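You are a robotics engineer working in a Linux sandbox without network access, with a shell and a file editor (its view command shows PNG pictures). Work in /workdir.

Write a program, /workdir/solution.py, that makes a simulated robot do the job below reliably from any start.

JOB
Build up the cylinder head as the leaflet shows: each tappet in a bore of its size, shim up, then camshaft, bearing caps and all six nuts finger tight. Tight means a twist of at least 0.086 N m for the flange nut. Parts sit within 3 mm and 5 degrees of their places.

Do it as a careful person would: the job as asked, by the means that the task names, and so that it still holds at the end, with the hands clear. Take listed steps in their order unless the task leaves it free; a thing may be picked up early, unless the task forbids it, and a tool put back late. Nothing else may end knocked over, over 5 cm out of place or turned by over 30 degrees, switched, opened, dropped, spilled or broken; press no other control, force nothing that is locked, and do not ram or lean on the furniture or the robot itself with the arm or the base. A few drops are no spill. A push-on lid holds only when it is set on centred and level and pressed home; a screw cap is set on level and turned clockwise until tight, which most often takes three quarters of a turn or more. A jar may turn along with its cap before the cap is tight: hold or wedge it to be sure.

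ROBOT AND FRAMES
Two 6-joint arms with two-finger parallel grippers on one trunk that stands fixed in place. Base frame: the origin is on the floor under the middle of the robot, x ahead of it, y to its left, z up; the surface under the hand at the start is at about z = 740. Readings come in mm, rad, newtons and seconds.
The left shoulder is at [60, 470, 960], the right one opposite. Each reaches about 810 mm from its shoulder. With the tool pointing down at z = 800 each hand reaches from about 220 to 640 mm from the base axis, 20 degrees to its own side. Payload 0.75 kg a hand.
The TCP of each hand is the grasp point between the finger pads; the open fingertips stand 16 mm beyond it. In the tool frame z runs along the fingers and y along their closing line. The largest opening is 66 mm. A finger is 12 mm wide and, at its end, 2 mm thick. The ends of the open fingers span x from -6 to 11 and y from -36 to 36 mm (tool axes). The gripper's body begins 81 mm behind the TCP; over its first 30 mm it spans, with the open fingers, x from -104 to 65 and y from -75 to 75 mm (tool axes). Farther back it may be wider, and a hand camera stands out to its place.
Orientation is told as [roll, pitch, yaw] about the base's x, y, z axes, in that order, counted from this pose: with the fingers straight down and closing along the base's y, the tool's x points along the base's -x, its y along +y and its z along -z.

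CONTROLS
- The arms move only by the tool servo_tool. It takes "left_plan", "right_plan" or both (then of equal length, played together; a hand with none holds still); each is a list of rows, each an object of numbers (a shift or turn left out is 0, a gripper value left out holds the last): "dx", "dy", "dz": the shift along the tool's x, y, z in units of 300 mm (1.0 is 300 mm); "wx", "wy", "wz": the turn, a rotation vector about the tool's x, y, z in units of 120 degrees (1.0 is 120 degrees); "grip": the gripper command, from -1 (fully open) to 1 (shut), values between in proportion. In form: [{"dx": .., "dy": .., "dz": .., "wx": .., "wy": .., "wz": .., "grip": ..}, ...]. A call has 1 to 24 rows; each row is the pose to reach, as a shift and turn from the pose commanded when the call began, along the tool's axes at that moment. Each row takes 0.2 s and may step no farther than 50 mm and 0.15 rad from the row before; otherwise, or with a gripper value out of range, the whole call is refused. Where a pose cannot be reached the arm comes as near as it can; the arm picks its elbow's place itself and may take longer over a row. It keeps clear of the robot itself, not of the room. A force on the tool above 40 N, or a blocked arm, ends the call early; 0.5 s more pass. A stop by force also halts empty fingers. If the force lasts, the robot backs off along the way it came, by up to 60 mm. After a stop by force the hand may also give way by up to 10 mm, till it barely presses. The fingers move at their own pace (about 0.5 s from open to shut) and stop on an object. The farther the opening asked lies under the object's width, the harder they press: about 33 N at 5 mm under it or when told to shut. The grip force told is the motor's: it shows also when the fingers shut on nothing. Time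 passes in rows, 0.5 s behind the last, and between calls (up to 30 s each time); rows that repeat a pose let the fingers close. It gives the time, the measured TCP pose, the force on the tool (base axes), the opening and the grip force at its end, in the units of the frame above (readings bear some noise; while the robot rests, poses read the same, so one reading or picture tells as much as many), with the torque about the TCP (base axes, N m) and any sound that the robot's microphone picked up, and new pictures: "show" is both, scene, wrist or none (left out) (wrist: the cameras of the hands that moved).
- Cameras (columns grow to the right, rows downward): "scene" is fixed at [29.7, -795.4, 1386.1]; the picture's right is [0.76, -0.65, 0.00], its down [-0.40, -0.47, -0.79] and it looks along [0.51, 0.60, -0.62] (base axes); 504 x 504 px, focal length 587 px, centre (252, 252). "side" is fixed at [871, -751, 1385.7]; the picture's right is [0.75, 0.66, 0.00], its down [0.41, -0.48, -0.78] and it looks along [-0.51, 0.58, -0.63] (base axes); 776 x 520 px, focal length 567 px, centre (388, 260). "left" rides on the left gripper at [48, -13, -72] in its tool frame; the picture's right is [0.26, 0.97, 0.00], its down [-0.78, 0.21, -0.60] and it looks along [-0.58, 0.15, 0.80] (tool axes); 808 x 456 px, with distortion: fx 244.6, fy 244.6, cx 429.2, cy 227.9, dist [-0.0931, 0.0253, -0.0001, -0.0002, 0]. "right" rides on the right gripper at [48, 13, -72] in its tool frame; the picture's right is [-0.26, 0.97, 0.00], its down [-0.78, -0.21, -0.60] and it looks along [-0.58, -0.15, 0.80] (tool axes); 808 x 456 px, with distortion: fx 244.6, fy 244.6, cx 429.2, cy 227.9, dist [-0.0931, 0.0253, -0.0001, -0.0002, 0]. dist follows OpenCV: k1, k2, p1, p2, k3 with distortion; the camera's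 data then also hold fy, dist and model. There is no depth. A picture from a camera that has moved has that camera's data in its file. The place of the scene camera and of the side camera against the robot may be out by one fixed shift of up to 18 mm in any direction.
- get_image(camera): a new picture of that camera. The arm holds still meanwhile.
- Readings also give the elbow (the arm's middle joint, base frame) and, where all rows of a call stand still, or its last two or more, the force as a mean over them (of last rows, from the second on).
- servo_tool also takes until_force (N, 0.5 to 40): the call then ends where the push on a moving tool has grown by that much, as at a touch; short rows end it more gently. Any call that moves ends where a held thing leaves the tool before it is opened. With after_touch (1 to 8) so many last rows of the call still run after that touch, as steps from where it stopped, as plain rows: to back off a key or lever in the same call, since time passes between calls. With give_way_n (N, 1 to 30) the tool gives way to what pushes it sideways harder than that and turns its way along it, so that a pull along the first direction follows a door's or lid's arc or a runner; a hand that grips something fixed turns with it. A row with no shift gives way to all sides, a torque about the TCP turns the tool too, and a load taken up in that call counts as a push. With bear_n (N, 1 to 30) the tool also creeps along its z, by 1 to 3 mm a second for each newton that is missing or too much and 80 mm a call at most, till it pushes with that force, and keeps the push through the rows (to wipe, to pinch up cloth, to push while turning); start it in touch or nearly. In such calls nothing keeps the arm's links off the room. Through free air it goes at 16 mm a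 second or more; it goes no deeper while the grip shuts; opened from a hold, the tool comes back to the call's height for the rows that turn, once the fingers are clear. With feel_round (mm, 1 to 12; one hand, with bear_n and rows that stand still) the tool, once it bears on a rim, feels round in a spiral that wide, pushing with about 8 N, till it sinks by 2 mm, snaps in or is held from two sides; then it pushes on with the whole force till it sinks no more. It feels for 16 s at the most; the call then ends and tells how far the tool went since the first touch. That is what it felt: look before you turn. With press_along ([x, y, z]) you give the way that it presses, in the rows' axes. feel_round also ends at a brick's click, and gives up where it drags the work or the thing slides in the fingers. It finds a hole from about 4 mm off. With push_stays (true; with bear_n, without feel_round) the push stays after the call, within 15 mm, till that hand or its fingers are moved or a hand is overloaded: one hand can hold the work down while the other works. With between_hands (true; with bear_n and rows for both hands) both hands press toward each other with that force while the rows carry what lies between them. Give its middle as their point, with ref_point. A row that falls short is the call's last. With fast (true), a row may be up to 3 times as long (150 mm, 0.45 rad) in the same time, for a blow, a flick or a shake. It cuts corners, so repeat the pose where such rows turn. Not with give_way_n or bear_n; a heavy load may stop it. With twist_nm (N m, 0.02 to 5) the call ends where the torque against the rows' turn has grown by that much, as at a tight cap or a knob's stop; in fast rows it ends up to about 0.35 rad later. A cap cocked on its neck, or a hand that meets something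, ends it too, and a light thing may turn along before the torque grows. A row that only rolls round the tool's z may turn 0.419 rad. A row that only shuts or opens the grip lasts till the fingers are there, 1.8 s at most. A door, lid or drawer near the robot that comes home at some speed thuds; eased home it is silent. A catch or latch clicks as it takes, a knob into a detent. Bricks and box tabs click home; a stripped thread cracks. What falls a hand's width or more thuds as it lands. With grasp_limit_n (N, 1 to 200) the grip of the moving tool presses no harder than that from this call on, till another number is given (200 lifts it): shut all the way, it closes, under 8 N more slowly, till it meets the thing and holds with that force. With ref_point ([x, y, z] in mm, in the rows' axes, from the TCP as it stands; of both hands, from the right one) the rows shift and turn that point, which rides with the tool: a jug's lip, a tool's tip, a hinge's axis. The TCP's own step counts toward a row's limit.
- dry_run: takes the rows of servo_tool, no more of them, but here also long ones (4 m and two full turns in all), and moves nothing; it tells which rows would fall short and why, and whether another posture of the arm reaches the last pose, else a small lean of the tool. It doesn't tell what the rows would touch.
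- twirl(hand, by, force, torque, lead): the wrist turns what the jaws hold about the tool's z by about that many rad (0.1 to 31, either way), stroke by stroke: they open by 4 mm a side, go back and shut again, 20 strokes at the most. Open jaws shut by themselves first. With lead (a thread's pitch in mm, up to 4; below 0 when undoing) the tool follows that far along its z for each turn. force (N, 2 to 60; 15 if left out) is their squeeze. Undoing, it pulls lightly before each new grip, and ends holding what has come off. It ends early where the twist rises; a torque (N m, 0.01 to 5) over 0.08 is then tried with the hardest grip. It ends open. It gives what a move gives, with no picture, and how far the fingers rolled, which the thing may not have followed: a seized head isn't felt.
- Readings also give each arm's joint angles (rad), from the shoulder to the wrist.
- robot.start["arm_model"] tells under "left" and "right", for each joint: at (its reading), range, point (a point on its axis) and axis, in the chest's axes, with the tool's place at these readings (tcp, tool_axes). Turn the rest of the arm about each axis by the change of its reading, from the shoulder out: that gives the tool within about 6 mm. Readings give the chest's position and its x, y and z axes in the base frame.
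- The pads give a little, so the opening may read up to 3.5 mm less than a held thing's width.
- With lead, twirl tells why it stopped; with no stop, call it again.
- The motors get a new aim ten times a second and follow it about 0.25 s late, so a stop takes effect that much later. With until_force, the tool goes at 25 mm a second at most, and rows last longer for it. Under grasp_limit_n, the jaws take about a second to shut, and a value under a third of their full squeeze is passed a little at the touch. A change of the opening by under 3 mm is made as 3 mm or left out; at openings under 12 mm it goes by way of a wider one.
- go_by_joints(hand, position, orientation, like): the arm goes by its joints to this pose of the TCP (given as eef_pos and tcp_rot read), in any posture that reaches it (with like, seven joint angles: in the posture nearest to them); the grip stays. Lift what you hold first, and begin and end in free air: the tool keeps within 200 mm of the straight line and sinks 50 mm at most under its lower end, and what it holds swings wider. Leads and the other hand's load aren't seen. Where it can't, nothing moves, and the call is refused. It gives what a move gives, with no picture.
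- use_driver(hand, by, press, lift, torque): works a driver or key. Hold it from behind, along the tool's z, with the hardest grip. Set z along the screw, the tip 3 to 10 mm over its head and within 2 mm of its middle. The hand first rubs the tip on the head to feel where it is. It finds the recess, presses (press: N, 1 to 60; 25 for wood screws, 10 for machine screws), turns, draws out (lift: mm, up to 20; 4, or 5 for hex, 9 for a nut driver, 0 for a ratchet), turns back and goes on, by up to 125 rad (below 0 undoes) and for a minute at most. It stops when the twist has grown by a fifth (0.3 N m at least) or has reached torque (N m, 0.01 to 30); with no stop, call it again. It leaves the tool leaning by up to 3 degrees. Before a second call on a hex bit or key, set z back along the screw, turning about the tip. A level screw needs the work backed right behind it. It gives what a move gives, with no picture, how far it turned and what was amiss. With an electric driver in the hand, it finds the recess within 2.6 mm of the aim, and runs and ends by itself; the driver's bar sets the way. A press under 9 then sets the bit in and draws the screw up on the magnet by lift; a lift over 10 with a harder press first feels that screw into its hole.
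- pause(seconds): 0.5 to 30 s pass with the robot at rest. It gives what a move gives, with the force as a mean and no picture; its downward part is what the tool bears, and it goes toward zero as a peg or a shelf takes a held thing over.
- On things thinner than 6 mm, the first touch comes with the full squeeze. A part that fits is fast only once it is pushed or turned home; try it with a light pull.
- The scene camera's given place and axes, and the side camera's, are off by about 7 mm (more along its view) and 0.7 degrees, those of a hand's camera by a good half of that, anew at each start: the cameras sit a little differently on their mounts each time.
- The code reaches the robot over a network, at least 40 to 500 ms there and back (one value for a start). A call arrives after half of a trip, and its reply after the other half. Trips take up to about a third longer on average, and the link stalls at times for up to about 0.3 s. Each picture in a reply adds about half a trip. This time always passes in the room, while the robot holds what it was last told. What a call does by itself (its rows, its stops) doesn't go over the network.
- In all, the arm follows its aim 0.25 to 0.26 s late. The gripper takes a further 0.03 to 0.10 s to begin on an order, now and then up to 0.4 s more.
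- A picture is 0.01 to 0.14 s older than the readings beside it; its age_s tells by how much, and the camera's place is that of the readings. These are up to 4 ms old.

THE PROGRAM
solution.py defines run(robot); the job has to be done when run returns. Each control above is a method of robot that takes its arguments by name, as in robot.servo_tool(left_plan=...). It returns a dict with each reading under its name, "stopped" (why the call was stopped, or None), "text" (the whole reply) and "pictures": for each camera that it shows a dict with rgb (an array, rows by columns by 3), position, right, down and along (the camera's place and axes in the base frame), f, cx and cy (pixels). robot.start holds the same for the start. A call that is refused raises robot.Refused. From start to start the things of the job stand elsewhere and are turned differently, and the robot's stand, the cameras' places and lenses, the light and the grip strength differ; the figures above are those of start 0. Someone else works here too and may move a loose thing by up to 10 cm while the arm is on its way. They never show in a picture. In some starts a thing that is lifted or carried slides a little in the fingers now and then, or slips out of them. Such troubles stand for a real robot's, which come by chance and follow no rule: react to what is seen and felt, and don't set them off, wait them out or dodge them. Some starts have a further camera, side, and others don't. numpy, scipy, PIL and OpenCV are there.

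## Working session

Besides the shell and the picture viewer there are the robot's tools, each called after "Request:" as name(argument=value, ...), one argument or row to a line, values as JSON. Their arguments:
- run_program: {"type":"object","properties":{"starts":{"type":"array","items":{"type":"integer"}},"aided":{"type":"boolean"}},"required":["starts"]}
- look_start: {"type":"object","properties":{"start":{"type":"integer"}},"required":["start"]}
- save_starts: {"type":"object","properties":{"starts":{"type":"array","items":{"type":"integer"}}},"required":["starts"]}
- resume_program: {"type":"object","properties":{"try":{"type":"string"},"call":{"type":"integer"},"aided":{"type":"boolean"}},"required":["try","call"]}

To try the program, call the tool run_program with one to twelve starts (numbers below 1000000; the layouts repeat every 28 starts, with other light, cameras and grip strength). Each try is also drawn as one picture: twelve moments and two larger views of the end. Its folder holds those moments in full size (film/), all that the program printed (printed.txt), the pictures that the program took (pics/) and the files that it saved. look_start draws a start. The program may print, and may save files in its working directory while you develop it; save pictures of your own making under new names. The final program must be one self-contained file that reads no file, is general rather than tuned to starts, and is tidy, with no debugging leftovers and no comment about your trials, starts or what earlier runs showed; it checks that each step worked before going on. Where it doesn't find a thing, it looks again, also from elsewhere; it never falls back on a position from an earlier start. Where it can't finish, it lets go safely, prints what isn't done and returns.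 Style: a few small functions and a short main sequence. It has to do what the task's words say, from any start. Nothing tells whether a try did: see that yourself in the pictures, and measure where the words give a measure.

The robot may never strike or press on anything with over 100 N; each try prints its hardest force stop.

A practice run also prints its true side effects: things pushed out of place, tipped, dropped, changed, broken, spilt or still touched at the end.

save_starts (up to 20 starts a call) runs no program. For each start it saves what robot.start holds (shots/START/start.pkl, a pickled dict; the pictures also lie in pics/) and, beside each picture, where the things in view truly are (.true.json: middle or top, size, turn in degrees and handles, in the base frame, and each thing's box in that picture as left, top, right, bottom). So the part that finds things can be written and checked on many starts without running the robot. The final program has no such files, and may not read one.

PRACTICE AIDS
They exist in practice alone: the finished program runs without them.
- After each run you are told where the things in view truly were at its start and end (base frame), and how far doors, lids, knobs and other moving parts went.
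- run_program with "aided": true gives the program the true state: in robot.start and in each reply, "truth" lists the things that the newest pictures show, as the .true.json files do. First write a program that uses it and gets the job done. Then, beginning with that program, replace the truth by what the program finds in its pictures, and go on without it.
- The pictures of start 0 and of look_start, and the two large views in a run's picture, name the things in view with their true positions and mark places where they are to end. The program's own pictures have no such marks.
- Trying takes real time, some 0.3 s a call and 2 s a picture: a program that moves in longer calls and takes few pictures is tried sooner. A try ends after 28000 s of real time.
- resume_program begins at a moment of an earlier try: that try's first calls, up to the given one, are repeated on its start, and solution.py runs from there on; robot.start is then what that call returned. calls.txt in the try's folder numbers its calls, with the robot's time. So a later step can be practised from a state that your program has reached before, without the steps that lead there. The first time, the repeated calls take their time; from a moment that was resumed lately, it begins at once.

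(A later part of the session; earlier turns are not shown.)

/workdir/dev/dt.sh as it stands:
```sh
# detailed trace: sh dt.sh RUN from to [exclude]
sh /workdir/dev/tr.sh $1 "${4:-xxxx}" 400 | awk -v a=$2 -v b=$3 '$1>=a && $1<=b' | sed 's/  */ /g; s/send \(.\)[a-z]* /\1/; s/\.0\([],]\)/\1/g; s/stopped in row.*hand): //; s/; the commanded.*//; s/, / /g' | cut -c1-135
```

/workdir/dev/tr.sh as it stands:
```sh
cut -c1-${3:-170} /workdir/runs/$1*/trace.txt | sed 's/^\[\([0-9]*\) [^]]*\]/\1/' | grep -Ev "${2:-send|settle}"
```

```bash
cd /workdir && sh dev/dt.sh 052_start5 136 191 "centre|found" | grep -vE "^[0-9]* [lr][0-9]" | cut -c1-125 | awk '!/lower /|| (++n%4<2)'; sh dev/dt.sh 052_start23 158 177 "centre|found"  | cut -c1-125
```

```text
136 locate (143 0.52) [0 0.4 -0.3 -0.8 -0.3 -0.4]
137 lower [0.4 -0.4 6.7] strain 0.06
140 locate (135 0.53) [0 0.1 -0 -0.4 0 -0.3]
140 grasp error [-0.1 -0.2 -0.2 1.5 0.7 -0.5] TRUE [399 -108 763] yaw -94.0 tilt 8 off [ 1.8 -0.9 -1.3]
141 shut 33.7 32.8
144 in hand (77 0.49) [-2.5 -0.1 -0 0 0.1 -0.2] w 33.7 lean 11.25 TRUE [405 -125 796] yaw -93.0 tilt 9 off [ 0.3 1. -1.7]
145 in hand (134 0.53) [1.9 0.5 0.2 -1.7 -0.4 0.6] w 33.7 lean 9.29 TRUE [405 -125 796] yaw -93.0 tilt 9 off [ 3.3 -0.8 -1.8]
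145 PLACES [405.3 -143.8 794] [405.3 -146.1 794.4]
149 head (58 0.88) [0.1 -0.3 0.2 0.8 -0.8 -1.3]
149 in hand (87 0.55) [-1.4 0.2 0.4 0.2 -0.1 -1.1] w 33.7 lean 0.56 TRUE [516 -107 887] yaw -90.0 tilt 1 off [1.2 0.9 0.5]
150 head (60 0.95) [-0.3 -0.2 -0 1 -0.6 0.1]
150 in hand (144 0.57) [3.4 0.8 -0.3 -0.6 -0.2 -1.2] w 33.7 lean 1.47 TRUE [516 -107 887] yaw -90.0 tilt 1 off [ 1. -0.9 -0. 
150 PLACES [516.9 -126.9 887.5] [517.1 -127.3 886.2]
152 head (54 0.93) [0.2 -0.4 0.2 0.9 -1.1 -1.5]
152 in hand (85 0.54) [0.1 1.3 0.3 0.3 0 -1] w 33.7 lean 0.44 TRUE [515 -107 887] yaw -90.0 tilt 3 off [2.2 0.9 0.8]
153 head (60 0.92) [-0.3 -0.2 -0.1 0.7 -1 0.4]
153 in hand (145 0.58) [3.3 0.2 -0.7 -1.8 -0.6 3.8] w 33.8 lean 2.08 TRUE [515 -107 887] yaw -90.0 tilt 3 off [ 2.3 1.7 -4.2]
153 PLACES [516 -126.7 887.7] [516.7 -128.3 885.6]
157 head (63 0.82) [0.1 -0.3 0.1 0.6 -0.3 -0.1]
157 in hand (84 0.54) [1.1 -1.6 0.5 0.1 0 -0.2] w 33.7 lean 6.13 TRUE [502 -90 880] yaw -90.0 tilt 3 off [ 4.1 1.3 -7.1]
158 head (81 0.91) [-0.1 -0.2 0 0.9 -0.1 0.4]
158 in hand (132 0.53) [4.9 1.5 -1.7 -2 -0.9 3.8] w 33.7 lean 2.77 TRUE [502 -90 880] yaw -90.0 tilt 3 off [ 0.5 -0.4 -4.4]
158 PLACES [503.3 -109.4 877] [502.8 -111.7 877.6]
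163 lower [-0.5 -0.9 36.3] strain 0.0
163 lower [-0 -0.5 25.1] strain 2.31
165 lower [-0.6 -0.5 29.3] strain 0.0
165 lower [-0.2 -0.2 19.1] strain 0.0
167 lower [-0.5 -0.1 22.1] strain 0.0
167 lower [0.5 0.2 13.6] strain 0.0
169 lower [-0.1 -0.1 18.5] strain 0.0
169 lower [0.3 0 9.3] strain 0.0
171 lower [0.4 0.2 13] strain 0.0
171 lower [0.5 0.5 3] strain 3.12
173 lower [0.3 0.9 9.6] strain 0.0
173 lower [0.2 1.1 0.1] strain 7.44
176 lower [0.6 0.8 9.4] strain 4.09
177 lower [0.6 0.7 9.3] strain 7.13
180 lower [0.7 0.7 9.2] strain 14.34
181 lower [0.7 0.6 9.2] strain 17.11
184 lower [0.8 0.6 9.2] strain 27.73
185 head (71 0.86) [-0.1 -0.4 0.2 0.4 -1.5 -0.6]
185 in hand (92 0.61) [3.1 -0 0.3 0.4 -0.1 -0.8] w 33.7 lean 3.3 TRUE [500 -89 848] yaw -90.0 tilt 3 off [1.9 0.4 2.9]
186 head (137 0.78) [-0.2 -0.1 -0 0.5 -1 -0.2]
186 in hand (51 0.29) [5.4 0.8 -2 -4.7 -1.1 7.1] w 33.7 lean 1.08 TRUE [500 -89 848] yaw -90.0 tilt 3 off [ 3. -1.3 -5. ]
186 lowered [-0.2 2.2 4.5] [0.5 -0 0.6]
191 head (215 0.75) [-0 -0.2 0 0.6 -0.4 0.6]
191 inspect (174 0.69) [1.6 -1.9 -0.2 0.6 0.2 5.2] TRUE [500 -89 848] yaw -90.0 tilt 3 off [ 1.3 -1.2 -1. ]
191 PLAN camshaft [501.1 -110.3 846.3] right 1.24 tilt 0 
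158 r2 at [485.2 -218.1 768.9] e [-3 -3 -2 6 -0 -4] q [418 682 1600 433 751 1682] w 44.6 F [2 0.8 2.1] 
159 r2 at [485.4 -216.7 766.2] e [3 -5 -13 -1 -3 1] q [419 690 1597 441 746 1675] w 44.6 F [-5.5 -2.7 2.2] 
159 lower [-0.5 0.7 1.9] strain 0.33
160 r2 at [486.6 -218.4 763.9] e [-0 -7 -10 -1 -7 -0] q [415 696 1593 440 745 1670] w 44.6 F [-6.8 -3.1 2.4] 
160 lower [0.7 -1 -0.4] strain 0.0
161 locate (47 0.55) [0 -0.1 -0 -0.1 0.3 0.8]
161 grasp error [-0.2 0.2 -0.1 0.9 -1.1 0.3] TRUE [485 -72 763] yaw -89.0 tilt 101 off [ 0.9 -0.8 0.4]
162 r3 at [487.1 -218.2 763.9] e [-0 -8 -9 -0 -5 2] q [416 697 1593 439 744 1667] w 40.0 F [-3.4 -2.2 2] 
162 shut 40.0 39.45
163 l1 at [483.8 31.5 775.5] e [-3 -48 -11 -5 -10 -1] q [-730 959 1047 -310 888 -2066] w 40.0 F [-5.9 5.3 -7] 
163 r1 at [489.5 -218.1 766.4] e [-1 -61 -5 2 -5 1] q [413 697 1582 438 754 1669] w 40.0 F [-1.2 -0.8 -7.6] 
164 l6 at [493.6 22.5 809.9] e [-1 -51 -19 0 -1 -9] q [-730 961 920 -281 1008 -2116] w 40.0 F [-4.7 4.3 -7.3] 
164 r6 at [498 -227.2 799.6] e [-3 -60 -24 -1 9 2] q [388 640 1554 410 841 1692] w 40.0 F [-0.2 1.1 -8.7] 
165 in hand (98 0.66) [-0.3 -0 0.2 0.3 -0.2 0.1] w 40.0 lean 101.24 TRUE [498 -81 800] yaw -89.0 tilt 101 off [ 0.7 -2.2 1.8]
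166 in hand (51 0.61) [-11.5 -1.7 -3 -1.1 1.1 -0.6] w 40.0 lean 89.2 TRUE [498 -81 800] yaw -89.0 tilt 101 off [ 1. -0.5 -0.5
166 PLACES [499.5 -103.2 800.4] [499.3 -101.8 800.9]
167 l20 at [503.3 14 905.9] e [-1 -64 -26 -1 5 -7] q [-729 975 566 -235 1344 -2235] w 40.0 F [-2.3 1.9 -8.5] 
167 r20 at [507.2 -236.3 913.8] e [-1 -62 -20 8 3 0] q [365 482 1407 340 1139 1793] w 40.0 F [-0.2 -0.8 -10.1] 
168 l19 at [602.2 60.2 916.2] e [2 -46 -13 -3 -5 -1] q [-615 969 589 -140 1080 -1999] w 39.1 F [10.3 -6.5 -3.8] 
168 r19 at [599.2 -190.4 917.2] e [2 -13 -20 -8 -5 6] q [481 562 1352 -24 618 2009] w 40.0 F [-6.6 -4.1 -3.8] 
169 l6 at [599.9 59.8 887] e [2 -47 -7 -14 -10 10] q [-618 965 695 -150 981 -1985] w 39.1 F [9.1 -7.2 -3.6] 
169 r6 at [597.9 -190.6 887.5] e [3 -13 -2 -13 -6 16] q [482 598 1394 -30 543 2015] w 40.0 F [1.5 0.2 -0.8] 
170 head (105 0.95) [-0 0.1 -0.1 -0.4 0.6 1.3]
170 in hand (96 0.63) [-10 -1.4 -4.2 1.7 -0.4 -3.2] w 39.1 lean 130.73 TRUE [604 -44 880] yaw -90.0 tilt 131 off [ 0.8 -1.9 2
171 head (73 0.89) [0.3 -0.1 0.1 0.8 0.3 0.4]
171 in hand (49 0.58) [-11.7 -1.9 -3 -0.9 1 -0.9] w 40.0 lean 120.03 TRUE [604 -44 880] yaw -90.0 tilt 131 off [ 0.5 -1.2 3. 
171 PLACES [605 -65.9 880.9] [604.4 -66 882.5]
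172 l10 at [590.2 68.3 877.2] e [0 -22 -10 -6 14 1] q [-589 1080 475 -221 1234 -2032] w 36.0 F [-2.9 1.3 -5.4] 
172 r10 at [586.9 -182.7 872.5] e [7 -61 -4 6 7 11] q [510 599 1453 -89 476 2083] w 40.0 F [13.8 5.2 -6.5] 
173 head (103 0.97) [-0.1 0.1 -0 -0.1 1 0.8]
173 in hand (87 0.6) [-20.2 -1.7 -9 3 -3.5 -6.8] w 36.0 lean 131.95 TRUE [593 -36 865] yaw -90.0 tilt 133 off [ 1.9 -1.4 5.5]
174 head (87 0.77) [-0.1 -0.1 0.2 0.7 0.5 0.6]
174 in hand (56 0.67) [-11 -2.1 -2.7 -0.8 0.9 -1.3] w 40.0 lean 121.57 TRUE [593 -36 865] yaw -90.0 tilt 133 off [ 0. -1.4 2.
174 PLACES [594.4 -58 866] [593.6 -58.1 866.7]
175 !! stopped the held thing left the tool
175 l2 at [599.7 63.2 882.9] e [0 0 0 0 0 0] q [-571 1108 423 -284 1215 -2061] w 0.0 F [9.5 -5.4 0.5] the held thing left the
175 r2 at [591.1 -183.9 871.3] e [0 0 0 0 0 0] q [506 612 1430 -92 491 2071] w 40.0 F [3.3 1.9 0.5] the held thing left the t
175 TROUBLE with both the held thing left the tool
176 l6 at [591.8 67.1 952.6] e [0 -22 12 2 -10 -3] q [-572 977 458 -281 1266 -2077] w 0.0 F [14.4 -9.9 1.6] 
176 r6 at [579.6 -172.8 922] e [-9 -55 -17 2 -7 40] q [535 525 1403 -90 601 2037] w 40.6 F [-1 1.7 -11.2] 
```

```bash
cd /workdir && wc -l src/*.py && cat src/7_job.py
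```

```text
   118 src/1_geometry.py
   295 src/2_shapes.py
   202 src/3_vision.py
   360 src/4_arm.py
   112 src/5_parts.py
   312 src/6_plan.py
   588 src/7_job.py
  1987 total

# ---------------------------------------------------------------- the job

BENCH_MIDDLE = np.array([500.0, -40.0, DECK])
THREAD_PITCH, THREAD_RUN = 1.25, 8.0


def find_head(view, centre, span, yaws):
    frames = [upright(centre, yaw) for yaw in yaws]
    match = sweep(view, HEAD, frames, span, 6, [0.1, 0.1, 0.1, 40, 40, 40], 4)[0]
    trace("find_head", match[:2], match.frame[:3, 3]) #D
    return match.frame if match.share > 0.5 and match.count > 120 else None


def find_camshaft(view, frames):
    """Sweeps for the camshaft; as its lobes repeat, one way of lining them up has to match clearly best."""
    shifts = [shift(along * X) for along in (-52, -40, -12, 0, 12, 40, 52)]
    turns = [turn(roll * DEG * X) for roll in range(0, 360, 20)]
    repeats = [shift(92 * step * X) @ turn(120 * step * DEG * X) @ spin for step in (-1, 0, 1) for spin in spins(2)]
    first = sweep(view, CAMSHAFT.shape, frames, 270, 6, STANDING, 12)[0]
    for moves in (shifts, turns, repeats, turns, repeats):
        if first.count < 55:
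            return []
        matches = [fit([(view, CAMSHAFT.shape)], first.frame @ move, [0.3, 0.1, 0.1, 8, 8, 8]) for move in moves]
        *_, second, first = sorted(matches, key=lambda match: match.evidence)
    return [first] if first.evidence > second.evidence + 6 else []


def calibrate_arm(arm, arms, gauge):
    """Finds the head, and learns from several sights of it how the arm's readings err."""
    for along in (0, 120, -120):
        arm.swing(arm.vantage(BENCH_MIDDLE + along * Y, 330))
        seen = find_head(arm.view(), BENCH_MIDDLE + along * Y, 200, np.arange(66, 115, 6) * DEG)
        if seen is not None:
            break
    else:
        raise Trouble("the cylinder head was not found")
    gauge = gauge or Gauge(arms, upright([*seen[:2, 3], DECK], heading(seen)))
    gauge.add(arm, seen)
    for along, distance, *angles in ((0, 230, 45, 0, 0), (60, 200, 35, 35, 0), (-60, 200, 35, -35, 0),
                                     (60, 210, 5, 0, 50), (-60, 210, 5, 0, -50)):
        arm.swing(arm.vantage(carried(gauge.head, [along, 0, 30]), distance, *np.radians(angles)))
        seen = find_head(arm.view(), gauge.head[:3, 3], 24, [heading(gauge.head)])
        if seen is not None:
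            trace("before", deviation(gauge.head, seen)) #D
            gauge.add(arm, seen)
    trace("offsets", np.degrees(arm.offsets), gauge.head[:3, 3], np.degrees(heading(gauge.head))) #D
    arm.swing(arm.parking)
    return gauge


def hoist(tools):
    """Carries the camshaft by its ends, level over the studs, till the hands are in these poses."""
    for ends in ({arm: arm.tool for arm in tools}, tools):
        slide({arm: raised(end, OVER_STUDS - end[2, 3]) for arm, end in ends.items()})
    slide(tools)


class Job:
    def __init__(self, robot):
        self.arms = left, right = Arm(robot, "left"), Arm(robot, "right")
        left.other, right.other = right, left
        self.scene, self.last_seen = Scene(self.arms, upright(BENCH_MIDDLE, 90 * DEG)), {}
        self.lost, self.empty_spots, self.swerves = set(), [], itertools.cycle((0, 0.6, -0.6))

    @property
    def holders(self):
        return [arm for arm in self.arms if arm.load]

    def calibrate(self):
        gauge = None
        for arm in self.arms:
            arm.jump(arm.parking)
            arm.find_mount()
        for arm in self.arms:
            gauge = calibrate_arm(arm, self.arms, gauge)
        self.scene.head = gauge.head
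        beside = [330, 60, -60], [330, 20, -60], [20, 165, -60], [-330, 0, -60], [-330, 60, -60]
        self.last_seen = {kind.name: carried(gauge.head, offset) for kind, offset in zip(KINDS, beside)}

    # ------------------------------------------------------------ moving

    def park(self, arm):
        if length(arm.tool[:3, 3] - arm.parking[:3, 3]) > 60 and not arm.load:
            self.cross(arm, arm.parking)

    def travel(self, arm, tool):
        self.park(arm.other)
        arm.drift = np.eye(4)
        self.cross(arm, tool)

    def cross(self, arm, tool):
        """Rises as far as the things on the way need, swings across and comes down to the pose."""
        reach = EASY_REACH if arm.weight else FULL_REACH
        for height in range(780, 1060, 20):
            start, end = (arm.drawn_in(raised(end, max(height - end[2, 3], 0)), reach) for end in (arm.tool, tool))
            if self.scene.leeway(arm, [arm.motors_for(start), *arm.arc(start, end)]) > 18:
                break
        trace("cross", arm.side, height, tool[:3, 3], level=1) #D
        if height > arm.tool[2, 3]:
            arm.slide(start, 12)
        arm.swing(end)
        if height > tool[2, 3]:
            arm.slide(tool, 10)

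    def note_losses(self):
        """Notes which hands have lost their load, and forgets a part that no hand holds any more."""
        for arm in self.holders:
            if arm.opening < arm.hold.width - 6:
                if not arm.other.load:
                    self.forget(arm.load)
                arm.load, arm.weight = None, 0.0

    def recover(self):
        """Gets the arms going again after a stop."""
        self.note_losses()
        if any(arm.astray for arm in self.arms):
            slide({arm: raised(arm.tool, 40 + arm.weight) for arm in self.arms if arm.astray}, 8)
            for arm in self.arms:
                with contextlib.suppress(Trouble):
                    arm.jump(arm.drawn_in(arm.tool, FULL_REACH if self.holders[1:] else EASY_REACH))
            self.note_losses()

    # ------------------------------------------------------------ looking

    def look(self, arm):
        view = arm.view()
        view.blinds += self.scene.things()
        return view

    def forget(self, part):
        trace("LOST", part.kind.name, part.frame[:3, 3], versus(part)) #D
        self.scene.parts.remove(part)
        self.lost.add(part.kind.name)
        if not part.doubtful:
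            self.last_seen[part.kind.name] = part.middle

    def sightings(self, view, kind, centre, span):
        """The matches for parts of a sort round this point, the best first; a part that was lost may lie in any way."""
        lost, levels, matches = kind.name in self.lost, [BENCH + 2], []
        if lost and HEAD.distance(carried(inverse(self.scene.head), [*centre, DECK])) < span:
            levels += [DECK, DECK + kind.aim + next(seat.frame[2, 3] for seat in SEATS if seat.kind is kind)]
        for lying, level in itertools.product(kind.rests if lost or kind is CAMSHAFT else kind.rests[:1], levels):
            poses = [upright([*centre, level], yaw) @ lying.frame for yaw in lying.yaws]
            for frames in np.array_split(poses, len(poses) if span < 50 else 1):
                if kind is CAMSHAFT:
                    matches += find_camshaft(view, frames)
                    continue
                tries = max(12 * len(frames) // len(poses), 2)
                found = sweep(view, kind.shape, frames, span, lying.step, FALLEN if lost else STANDING, tries)
                matches += [match for match in found if abs(match.frame[2, 3] - frames[0, 2, 3]) < 18]
        return sorted(matches, key=lambda match: -match.grade)

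    def candidates(self, view, kind, centre, span):
        """The matches that may show a part not known yet, each with that part."""
        eye = view.camera[:3, 3]
        for match in self.sightings(view, kind, centre, span):
            part = Part(kind, match.frame, kind.name in self.lost)
            self.scene.settle(part, eye)
            ray = unit(part.middle - eye)
            known = any(length(np.cross(other.middle - eye, ray)) < 12 for other in self.scene.parts)
            hanging = kind is not CAMSHAFT and self.scene.top_under(part.middle) < DECK - 20 < part.middle[2]
            faint = match.grade < kind.faint and (kind is CAP or part.doubtful)
            pale = kind is NUT and part.doubtful and not view.is_warm(kind.shape, part.frame)
            if not (known or hanging or faint or pale):
                yield match, part

    def survey(self, view, centre):
        """Adds the parts that stand round this point and are not known yet."""
        for kind in filter(self.scene.missing, KINDS):
            doubtful = kind.name in self.lost and kind is not CAMSHAFT
            share, count = (0.53, 140) if kind is CAMSHAFT else (0.55, 35) if doubtful else (0.7, 44)
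            for match, part in self.candidates(view, kind, centre, 150):
                failures = sum(length(part.middle - spot) < 15 for spot in self.empty_spots)
                if match.share > share + 0.07 * failures and match.count > count and self.scene.missing(kind):
                    trace("found", kind.name, match[:2], match.grade, part.middle, np.degrees(lean(part.frame)), versus(part)) #D
                    self.scene.add(part)
                    if doubtful:
                        self.identify(part)
                        break
                    if kind.name in self.lost:
                        self.find_cradle()

    def close_up(self, part):
        """Brings a hand's camera as near to a part as there is room for, each time from another side."""
        arm, swerve = self.arms[int(part.middle[1] < 0)], next(self.swerves)
        for distance in range(120, 300, 15):
            tool = arm.vantage(part.middle, distance, 15 * DEG, swerve)
            if self.scene.clearance(tool[None], gripper_points(0, 66), None, 20)[0] > 15:
                break
        self.travel(arm, tool)
        arm.grip(66)
        return arm

    def identify(self, part):
        """Finds from close by how a part lies that fell or was turned over, and whether it is there at all."""
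        arm = self.close_up(part)
        self.forget(part)
        view = self.look(arm)
        for match, found in self.candidates(view, part.kind, part.middle[:2], 36):
            if match.share > 0.58 and match.count > 40:
                trace("IDENTIFIED", match[:2], match.grade, found.middle, np.degrees(lean(found.frame)), versus(found)) #D
                keep("identify", view, arm, self, part=part, match=match) #D
                self.empty_spots = [spot for spot in self.empty_spots if length(spot - found.middle) > 15]
                return self.scene.add(found)
        trace("NOT IDENTIFIED") #D
        keep("identify", view, arm, self, part=part) #D
        self.empty_spots.append(part.middle)

    def find_cradle(self):
        """Looks where the cradle stands now, as the camshaft may have knocked it aside."""
        beside, self.scene.cradle = self.scene.head @ shift([-10, 170, PLATE - DECK]), None
        arm, frames = self.arms[int(beside[1, 3] < 0)], [beside @ turn(yaw * DEG * Z) for yaw in range(-60, 61, 4)]
        for swerve in (0, 0.6, -0.6):
            self.travel(arm, arm.vantage(beside[:3, 3], 330, 10 * DEG, swerve))
            arm.grip(66)
            view = self.look(arm)
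            match = sweep(view, CRADLE.shape, frames, 150, 6, STANDING, 8)[0]
            trace("CRADLE", match[:2], deviation(beside if self.scene.cradle_home is None else self.scene.cradle_home, match.frame)) #D
            keep("cradle", view, arm, self, match=match) #D
            if match.share > 0.85 and match.count > 35:
                self.scene.cradle = upright([*match.frame[:2, 3], PLATE], heading(match.frame))
                return

    def find_bare_spot(self, arm):
        """Looks for free bench where this arm moves with most ease."""
        self.travel(arm, arm.vantage(arm.handiest - 40 * X, 290, 0))
        spots = arm.handiest + np.mgrid[-80:101:20, -160:161:20, :1].reshape(3, -1).T
        self.scene.bare_spots[arm.side] = nearest(filter(self.look(arm).is_bare, spots), arm.handiest)[:1]
        trace("BARE", self.scene.bare_spots[arm.side]) #D

    def search(self, kind, views):
        """Looks over the bench, from where the parts of this sort are likeliest, until all are known."""
        offsets = [(0, 0)] * 2 + sorted(itertools.product(range(-330, 331, 110), range(-900, 901, 180)), key=length)
        centres = [centre for centre in self.last_seen[kind.name][:2] + offsets
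                   if 200 < centre[0] < self.scene.head[0, 3] + 230 and abs(centre[1]) < 620]
        for centre in (2 * centres)[:views]:
            if not self.scene.missing(kind):
                return
            arm, swerve = self.arms[int(centre[1] < 0)], next(self.swerves) * (kind is not CAMSHAFT)
            self.travel(arm, arm.vantage(np.r_[centre, BENCH + 15], 255, 10 * DEG, swerve))
            if arm.opening < 60:
                arm.grip(66)
            view = self.look(arm)
            keep("survey", view, arm, self, centre=centre) #D
            self.survey(view, centre)

    def locate(self, arm, part, first=False, needed=True):
        """Finds a loose part again, close to where it was last seen; the first look also tells how it is tipped."""
        view, before = self.look(arm), part.frame
        view.at_hand = True
        doubts = (part.spread(STANDING), part.rollings) if first else (STANDING,)
        match = refind(view, part.kind.shape, [part.frame], *doubts)
        trace("locate", match[:2], deviation(part.frame, match.frame)) #D
        keep("locate", view, arm, self, part=part, match=match) #D
        if match.share > (0.3 if part.kind is CAMSHAFT else 0.45) and match.count > 15:
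            part.frame = match.frame
        elif needed:
            self.forget(part)
            self.empty_spots.append(part.middle)
            raise Trouble(f"the {part.kind.name} is not where it was")
        if apart(before, part.frame)[0] > (25 if part.fallen else 10) * DEG:
            raise Surprise(f"the {part.kind.name} has turned")

    def find_drift(self, arm, view):
        head = self.scene.head
        pivot = shift(carried(inverse(head), view.camera[:3, 3] + 100 * view.camera[:3, 2]))
        match = fit([(view, HEAD)], arm.drift @ head, [0.01, 0.01, 0.01, 2, 2, 2], pivot=pivot)
        trace("head", match[:2], deviation(self.scene.head, match.frame)) #D
        if match.count > 40 and match.share > 0.4:
            arm.drift = match.frame @ inverse(head)

    def find_load(self, arm, by_head):
        """Finds how the part lies in the fingers, and where the head is; gives the part's place as by the head."""
        part, view = arm.load, self.look(arm)
        if by_head:
            self.find_drift(arm, view)
        part.frame, view.at_hand = arm.tool @ inverse(arm.grasp), True
        match = find_in_hand(view, part.kind.shape, part.frame, part.spread(IN_HAND), arm.grasp @ shift(PAD))
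        trace("in hand", match[:2], deviation(arm.hold.tool @ shift(PAD), inverse(match.frame) @ arm.tool @ shift(PAD)), "w", arm.opening, "lean", np.degrees(lean(match.frame)), versus(part)) #D
        keep("hand", view, arm, self, part=part, match=match) #D
< truncated lines 291-303 >
...m.load.kind.name} has slid in the fingers")

    def inspect(self, arm, part, home):
        """Finds a part that was let go; gives how far over its home it sits, or infinity if it is not in line."""
        view = self.look(arm)
        self.find_drift(arm, view)
        match = refind(view, part.kind.shape, [part.frame, arm.drift @ home], part.spread(SEATED), part.rollings)
        ray, aside = unit(match.frame[:3, 3] - view.camera[:3, 3]), (arm.drift @ home - match.frame)[:2, 3]
        depth = np.clip(ray[:2] @ aside / (ray[:2] @ ray[:2] + 0.15), -4, 4) * (part.kind is NUT)
        part.frame = inverse(arm.drift) @ shift(depth * ray) @ match.frame
        error = to_six(inverse(home) @ part.frame)
        trace("inspect", match[:2], error * [57, 57, 57, 1, 1, 1], versus(part)) #D
        keep("inspect", view, arm, self, part=part, match=match) #D
        if match.share < 0.3:
            self.forget(part)
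            raise Trouble(f"the {part.kind.name} is gone")
        in_line = length(error[3:5]) < 2.5 and length(error[:2]) < (14 if part.kind in (CAMSHAFT, NUT) else 5) * DEG
        return error[5] if in_line else np.inf

    # ------------------------------------------------------------ handling

    def reach_for(self, arm, part, hold):
        """Brings the open fingers round a part; gives by how much the pads miss their place on it."""
        above = backed(part.frame @ hold.tool, 45)
        arm.grip(self.scene.widest(above, hold.width, part, 28))
        self.travel(arm, above)
        with contextlib.suppress(Trouble):
            arm.jump(above)
        self.locate(arm, part, first=True)
        arm.grip(self.scene.widest(part.frame @ hold.tool, hold.width, part, 8 if part.fallen else 16))
        arm.slide(backed(part.frame @ hold.tool, 10))
        self.locate(arm, part)
        for _ in range(2):
            steer(arm.centring(part.frame @ hold.tool, PAD, 1.0))
            steer(arm.lowering(part.frame @ hold.tool, PAD))
            steer(arm.centring(raised(part.frame @ hold.tool, -1), PAD, 1.5))
            self.locate(arm, part, needed=False)
            error = to_six(shift(-PAD) @ inverse(arm.tool) @ part.frame @ hold.tool @ shift(PAD))
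            trace("grasp error", error * [57, 57, 57, 1, 1, 1], versus(part)) #D
            if length(error[3:]) < 3.5:
                return error
        raise Trouble(f"the fingers missed the {part.kind.name}")

    def take(self, arm, part, hold):
        part.frame = self.scene.choose_stop(arm, part, hold, [Stop(part.frame)]).frame
        error = self.reach_for(arm, part, hold)
        arm.grip(0, 3)
        trace("shut", arm.opening, hold.width) #D
        if not -3.5 < arm.opening - hold.width < 2.5:
            arm.let_go(hold.width + 8)
            raise Trouble(f"the fingers did not close on the {part.kind.name}")
        arm.grasp = hold.tool @ shift(PAD) @ inverse(from_six(error * [0, 1, 0, 1, 0, 1])) @ shift(-PAD)
        arm.load, arm.hold, part.rolled, part.doubtful = part, hold, part.fallen, False

    def lift(self):
        for arm in self.holders:
            arm.weight = arm.hold.weight
        for rise in (1, 35)[not self.holders[0].weight:]:
            slide({arm: raised(arm.tool, rise) for arm in self.holders})
        self.check_load()

    def put(self, stop):
        """Sets the held part down at a stop and lets go; if it doesn't go in, it tries a little to each side."""
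        arms, part, by_head = self.holders, self.holders[0].load, stop.frame[2, 3] > DECK - 25
        leeway = part.kind.leeway if stop.guided else 10 if part.rolled else 5
        tools = {arm: raised(stop.frame @ arm.grasp, stop.guided + 25) for arm in arms}
        if arms[1:]:
            hoist(tools)
        else:
            self.travel(arms[0], tools[arms[0]])
        self.check_load(by_head)
        across = unit((stop.frame @ arms[0].grasp)[:3, 1] * [1, 1, 0])
        for ahead, aside in ((0, 0), (1.8, 0.5), (-1.8, 0.5), (0, -1.3), (3.5, 0), (-3.5, 0)):
            frame = shift(ahead * np.cross(across, Z) + aside * across) @ stop.frame
            slide({arm: arm.aim(frame, stop.guided + 8) for arm in arms}, 4)
            for within in (1.2, 0.6) if stop.guided else (1.2,):
                self.check_load(by_head)
                steer(*(arm.centring(arm.aim(frame, stop.guided + 3), arm.foot, within) for arm in arms))
            steer(*(arm.lowering(arm.aim(frame, 0 if stop.guided else -2), arm.foot, stop.guided) for arm in arms))
            places = [self.find_load(arm, by_head) for arm in arms]
            trace("lowered", *(places - stop.frame[:3, 3])) #D
            if np.mean(places, 0)[2] - frame[2, 3] < leeway:
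                return self.release()
        raise Trouble(f"the {part.kind.name} would not go down")

    def drag(self, arm, frame):
        """Shifts or turns the held thing where it lies, as far as it will go toward this pose, and lets go."""
        with contextlib.suppress(Trouble):
            arm.slide(frame @ arm.grasp)
        self.release()

    def press(self, part):
        """Pushes with shut fingers on a part that has jammed in its seat."""
        arm, tool = self.scene.plan_touch(part)
        arm.grip(0)
        self.travel(arm, raised(tool, 25))
        self.find_drift(arm, self.look(arm))
        arm.slide(raised(arm.drift @ tool, 6))
        steer(arm.lowering(raised(arm.drift @ tool, -5), PAD))
        arm.slide(raised(arm.tool, 50))
        arm.grip(self.scene.widest(arm.tool, 0, part, 48))
        return arm

    def release(self):
        for arm in self.holders:
            arm.let_go(self.scene.widest(arm.tool, arm.opening + 1, arm.load))
            arm.slide(backed(arm.tool, 35))

    def lay_down(self, part, origins):
        """Both hands bring the camshaft back to where they took it; a hand that is left with one end lowers that."""
        if any(arm.weight for arm in self.holders):
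            if self.holders[1:]:
                hoist({arm: raised(origins[arm], 25) for arm in self.holders})
            below = {arm: raised(arm.tool, BENCH + 20 - arm.tool[2, 3]) for arm in self.holders}
            for _ in range(3):
                steer(*(arm.lowering(below[arm], PAD) for arm in below))
            self.forget(part)
        self.release()

    def carry_with_both(self, part, seat, holds, stop):
        """Lays the camshaft in with both hands, as it is too heavy for one."""
        origins = {}
        try:
            for arm, hold in zip(self.arms, holds):
                self.take(arm, part, hold)
                origins[arm] = arm.tool
            self.lift()
            self.put(stop)
        except Trouble as trouble: #D
            trace("TROUBLE with both", trouble) #D
            self.persist(3, self.lay_down, part, origins) #D
            raise #D
        except Trouble:
            self.persist(3, self.lay_down, part, origins)
            raise
        self.confirm(self.arms[1], part, seat, stop)

    def carry_with_one(self, part, seat):
        """Makes the next move that brings a part nearer to its seat; a hand may hold it already."""
        arm = next(iter(self.holders), None)
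        if part.fallen and not (arm or part.moves):
            self.find_bare_spot(self.arms[int(part.middle[1] < 0)])
        route, bedded = self.scene.plan(part, seat, bool(arm)), self.scene.bedded(part)
        if not arm:
            arm = route.arm
            if route.cost == np.inf:
                self.forget(part)
                raise Trouble(f"no way to bring the {part.kind.name} to its place")
            self.take(arm, part, route.hold)
            if route.drags:
                self.drag(arm, raised(route.stops[0].frame, 3))
                return self.forget(part)
            if not bedded:
                self.lift()
        stop = self.scene.choose_stop(arm, part, arm.hold, route.stops + self.scene.dumps(arm))
        trace("STOP", "roll" if bedded and not arm.weight else "seat" if stop.guided else "relay", stop.frame[:3, 3], "lean", np.degrees(lean(stop.frame)), stop.short, "hand", 180 - np.degrees(lean(arm.tool)), 180 - np.degrees(lean(stop.frame @ arm.hold.tool))) #D
        if bedded and not arm.weight:
            self.drag(arm, pose(stop.frame[:3, :3], [*part.frame[:2, 3], stop.frame[2, 3] - CAMSHAFT.aim]))
        else:
            self.put(stop)
        self.confirm(arm, part, seat, stop)

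    def confirm(self, arm, part, seat, stop):
        """Checks how a part has come to lie that was let go at this stop."""
        part.frame, part.moves = pose(stop.frame[:3, :3], part.frame[:3, 3]), part.moves + 1
        if stop.tips:
            self.identify(part)
        elif stop.guided and self.sits(arm, part, seat):
            part.seat = seat
        elif stop.guided and self.scene.jammed(part, seat) and self.sits(self.press(part), part, seat):
            part.seat = seat

    def sits(self, arm, part, seat):
        """Whether a part is down in its seat, or a nut on its thread; the camshaft is rolled true while a hand can."""
        home = self.scene.home(part, seat)
        if self.inspect(arm, part, home) > (NUT.entry - 2 if part.kind is NUT else 2.5):
            return False
        if part.kind not in (CAMSHAFT, NUT):
            part.frame = home
        return not (part.kind is CAMSHAFT and apart(home, part.frame)[0] > 3.5 * DEG and part.moves < 5
                    and self.scene.route(part, self.scene.goals(seat, False)).cost < np.inf)

    def next_part(self, seat):
        """The loose part for this seat: the one that is on its way, or else the nearest; it may have dropped in."""
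        self.search(seat.kind, 80)
        if self.scene.missing(seat.kind):
            raise Missing(f"a {seat.kind.name} is nowhere to be seen")
        where = (self.scene.head @ seat.frame)[:3, 3]
        loose = [part for part in self.scene.parts if part.kind is seat.kind and not part.seat]
        part = min(loose, key=lambda part: length(part.middle - where) + 1000 * (not part.moves))
        if not (part.moves or part.fallen) and length((part.frame[:3, 3] - where)[:2]) < 8:
            part.seat = seat if self.sits(self.close_up(part), part, seat) else None
        return part

    def fill(self, seat):
        """Moves parts until one sits in this seat, and tightens it if it is a nut."""
        for _ in range(12):
            part = next((part for part in self.scene.parts if part.seat is seat), None)
            if part:
                return self.tighten(part) if part.kind is NUT else None
            part = self.holders[0].load if self.holders else self.next_part(seat)
            shared = not self.holders and self.scene.plan_shared(part, seat)
            if shared:
                self.carry_with_both(part, seat, *shared)
            elif not part.seat:
                self.carry_with_one(part, seat)
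        raise Trouble(f"the {seat.kind.name} does not sit right")

    def tighten(self, nut):
        """Runs a nut down in strokes of a sixth of a turn, until it stays and forces the fingers apart."""
        arm, hold, azimuth = self.scene.plan_strokes(nut)
        home = self.scene.home(nut, nut.seat)
        arm.grip(24)
        self.travel(arm, upright(nut.frame[:3, 3] + 28 * Z, azimuth - SIXTH / 2) @ hold.tool)
        height = np.clip(1.25 * self.inspect(arm, nut, home), 0, THREAD_RUN)
        foot, angle = upright((arm.drift @ home)[:3, 3], azimuth), (azimuth - heading(nut.frame)) % SIXTH
        trace("TIGHTEN", arm.side, tilt_of(hold), np.degrees(azimuth), np.degrees(angle), float(height)) #D
        arm.slide(foot @ upright(height * Z, -angle) @ hold.tool, 4)
        arm.grip(0)
        if height > 3:
            arm.follow(arm.stroke(raised(foot, height), hold.tool, angle, SIXTH))
        trim = 0.0
        for _ in range(60):
            tight = arm.ratchet(raised(foot, height + trim), hold.tool, height < (4 if arm.opening > 12.8 else 1.8))
            trim = np.clip(trim + ((foot @ hold.tool)[2, 3] + height - arm.tool[2, 3]) / 3, -3, 3)
            height = max(height - THREAD_PITCH / 6, 0)
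            if tight:
                break
        arm.let_go(24)
        arm.slide(raised(arm.tool, 30))
        nut.frame = upright(foot[:3, 3], heading(arm.tool))
        if not (self.inspect(arm, nut, self.scene.home(nut, nut.seat)) < 3 and tight):
            raise Trouble("the flange nut is not tight")

    # ------------------------------------------------------------ persisting

    def persist(self, tries, step, *arguments):
        """Does a step, and begins it again when it goes wrong."""
        for left in reversed(range(tries)):
            try:
                self.recover()
                return step(*arguments)
            except Trouble as trouble:
                trace("TROUBLE", trouble) #D
                self.troubled(trouble) #D
                self.scene.snags += [arm.tool for arm in self.arms if not isinstance(trouble, Surprise)]
                if isinstance(trouble, Missing) or not left:
                    raise

    def return_cradle(self):
        """Puts the cradle back if it was knocked out of place."""
        scene, home = self.scene, Stop(self.scene.cradle_home)
        for left in reversed(range(4)):
            self.persist(3, self.find_cradle)
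            if home.frame is None or scene.cradle is None or np.all(apart(home.frame, scene.cradle) < [20 * DEG, 35]):
                return
            if left:
                part, scene.cradle = Part(CRADLE, scene.cradle), None
                route = scene.route(part, [home])
                with contextlib.suppress(Trouble):
                    self.take(route.arm, part, route.hold)
                    self.drag(route.arm, raised(home.frame, 3))
        print("The cradle is still out of place.")

    def withdraw(self, arm):
        """Puts down what the hand still holds and takes it out of the way."""
        if arm.load:
            stops = [Stop(frame) for frame in self.scene.relays(arm.load)] + self.scene.dumps(arm)
            self.put(self.scene.choose_stop(arm, arm.load, arm.hold, stops))
        arm.grip(min(arm.opening + 8, 66))
        self.park(arm)


def run(robot):
    robot = Spy(robot) #D
    job, undone = Job(robot), list(SEATS)
    try:
        job.persist(3, job.calibrate)
        for kind in KINDS:
            job.persist(3, job.search, kind, 8)
        for arm in job.arms:
            job.persist(3, job.find_bare_spot, arm)
        save(job, "found") #D
        for seat in SEATS:
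            job.persist(24, job.fill, seat)
            del undone[0]
            if seat.kind is CAMSHAFT:
                job.return_cradle()
            save(job, "seat%d" % (15 - len(undone))) #D
    except Trouble as trouble:
        print(f"Stopped: {trouble}. Not done:", ", ".join(seat.kind.name for seat in undone))
    for arm in job.arms:
        with contextlib.suppress(Trouble):
            job.persist(3, job.withdraw, arm)
    trace("END", len(undone)) #D
```

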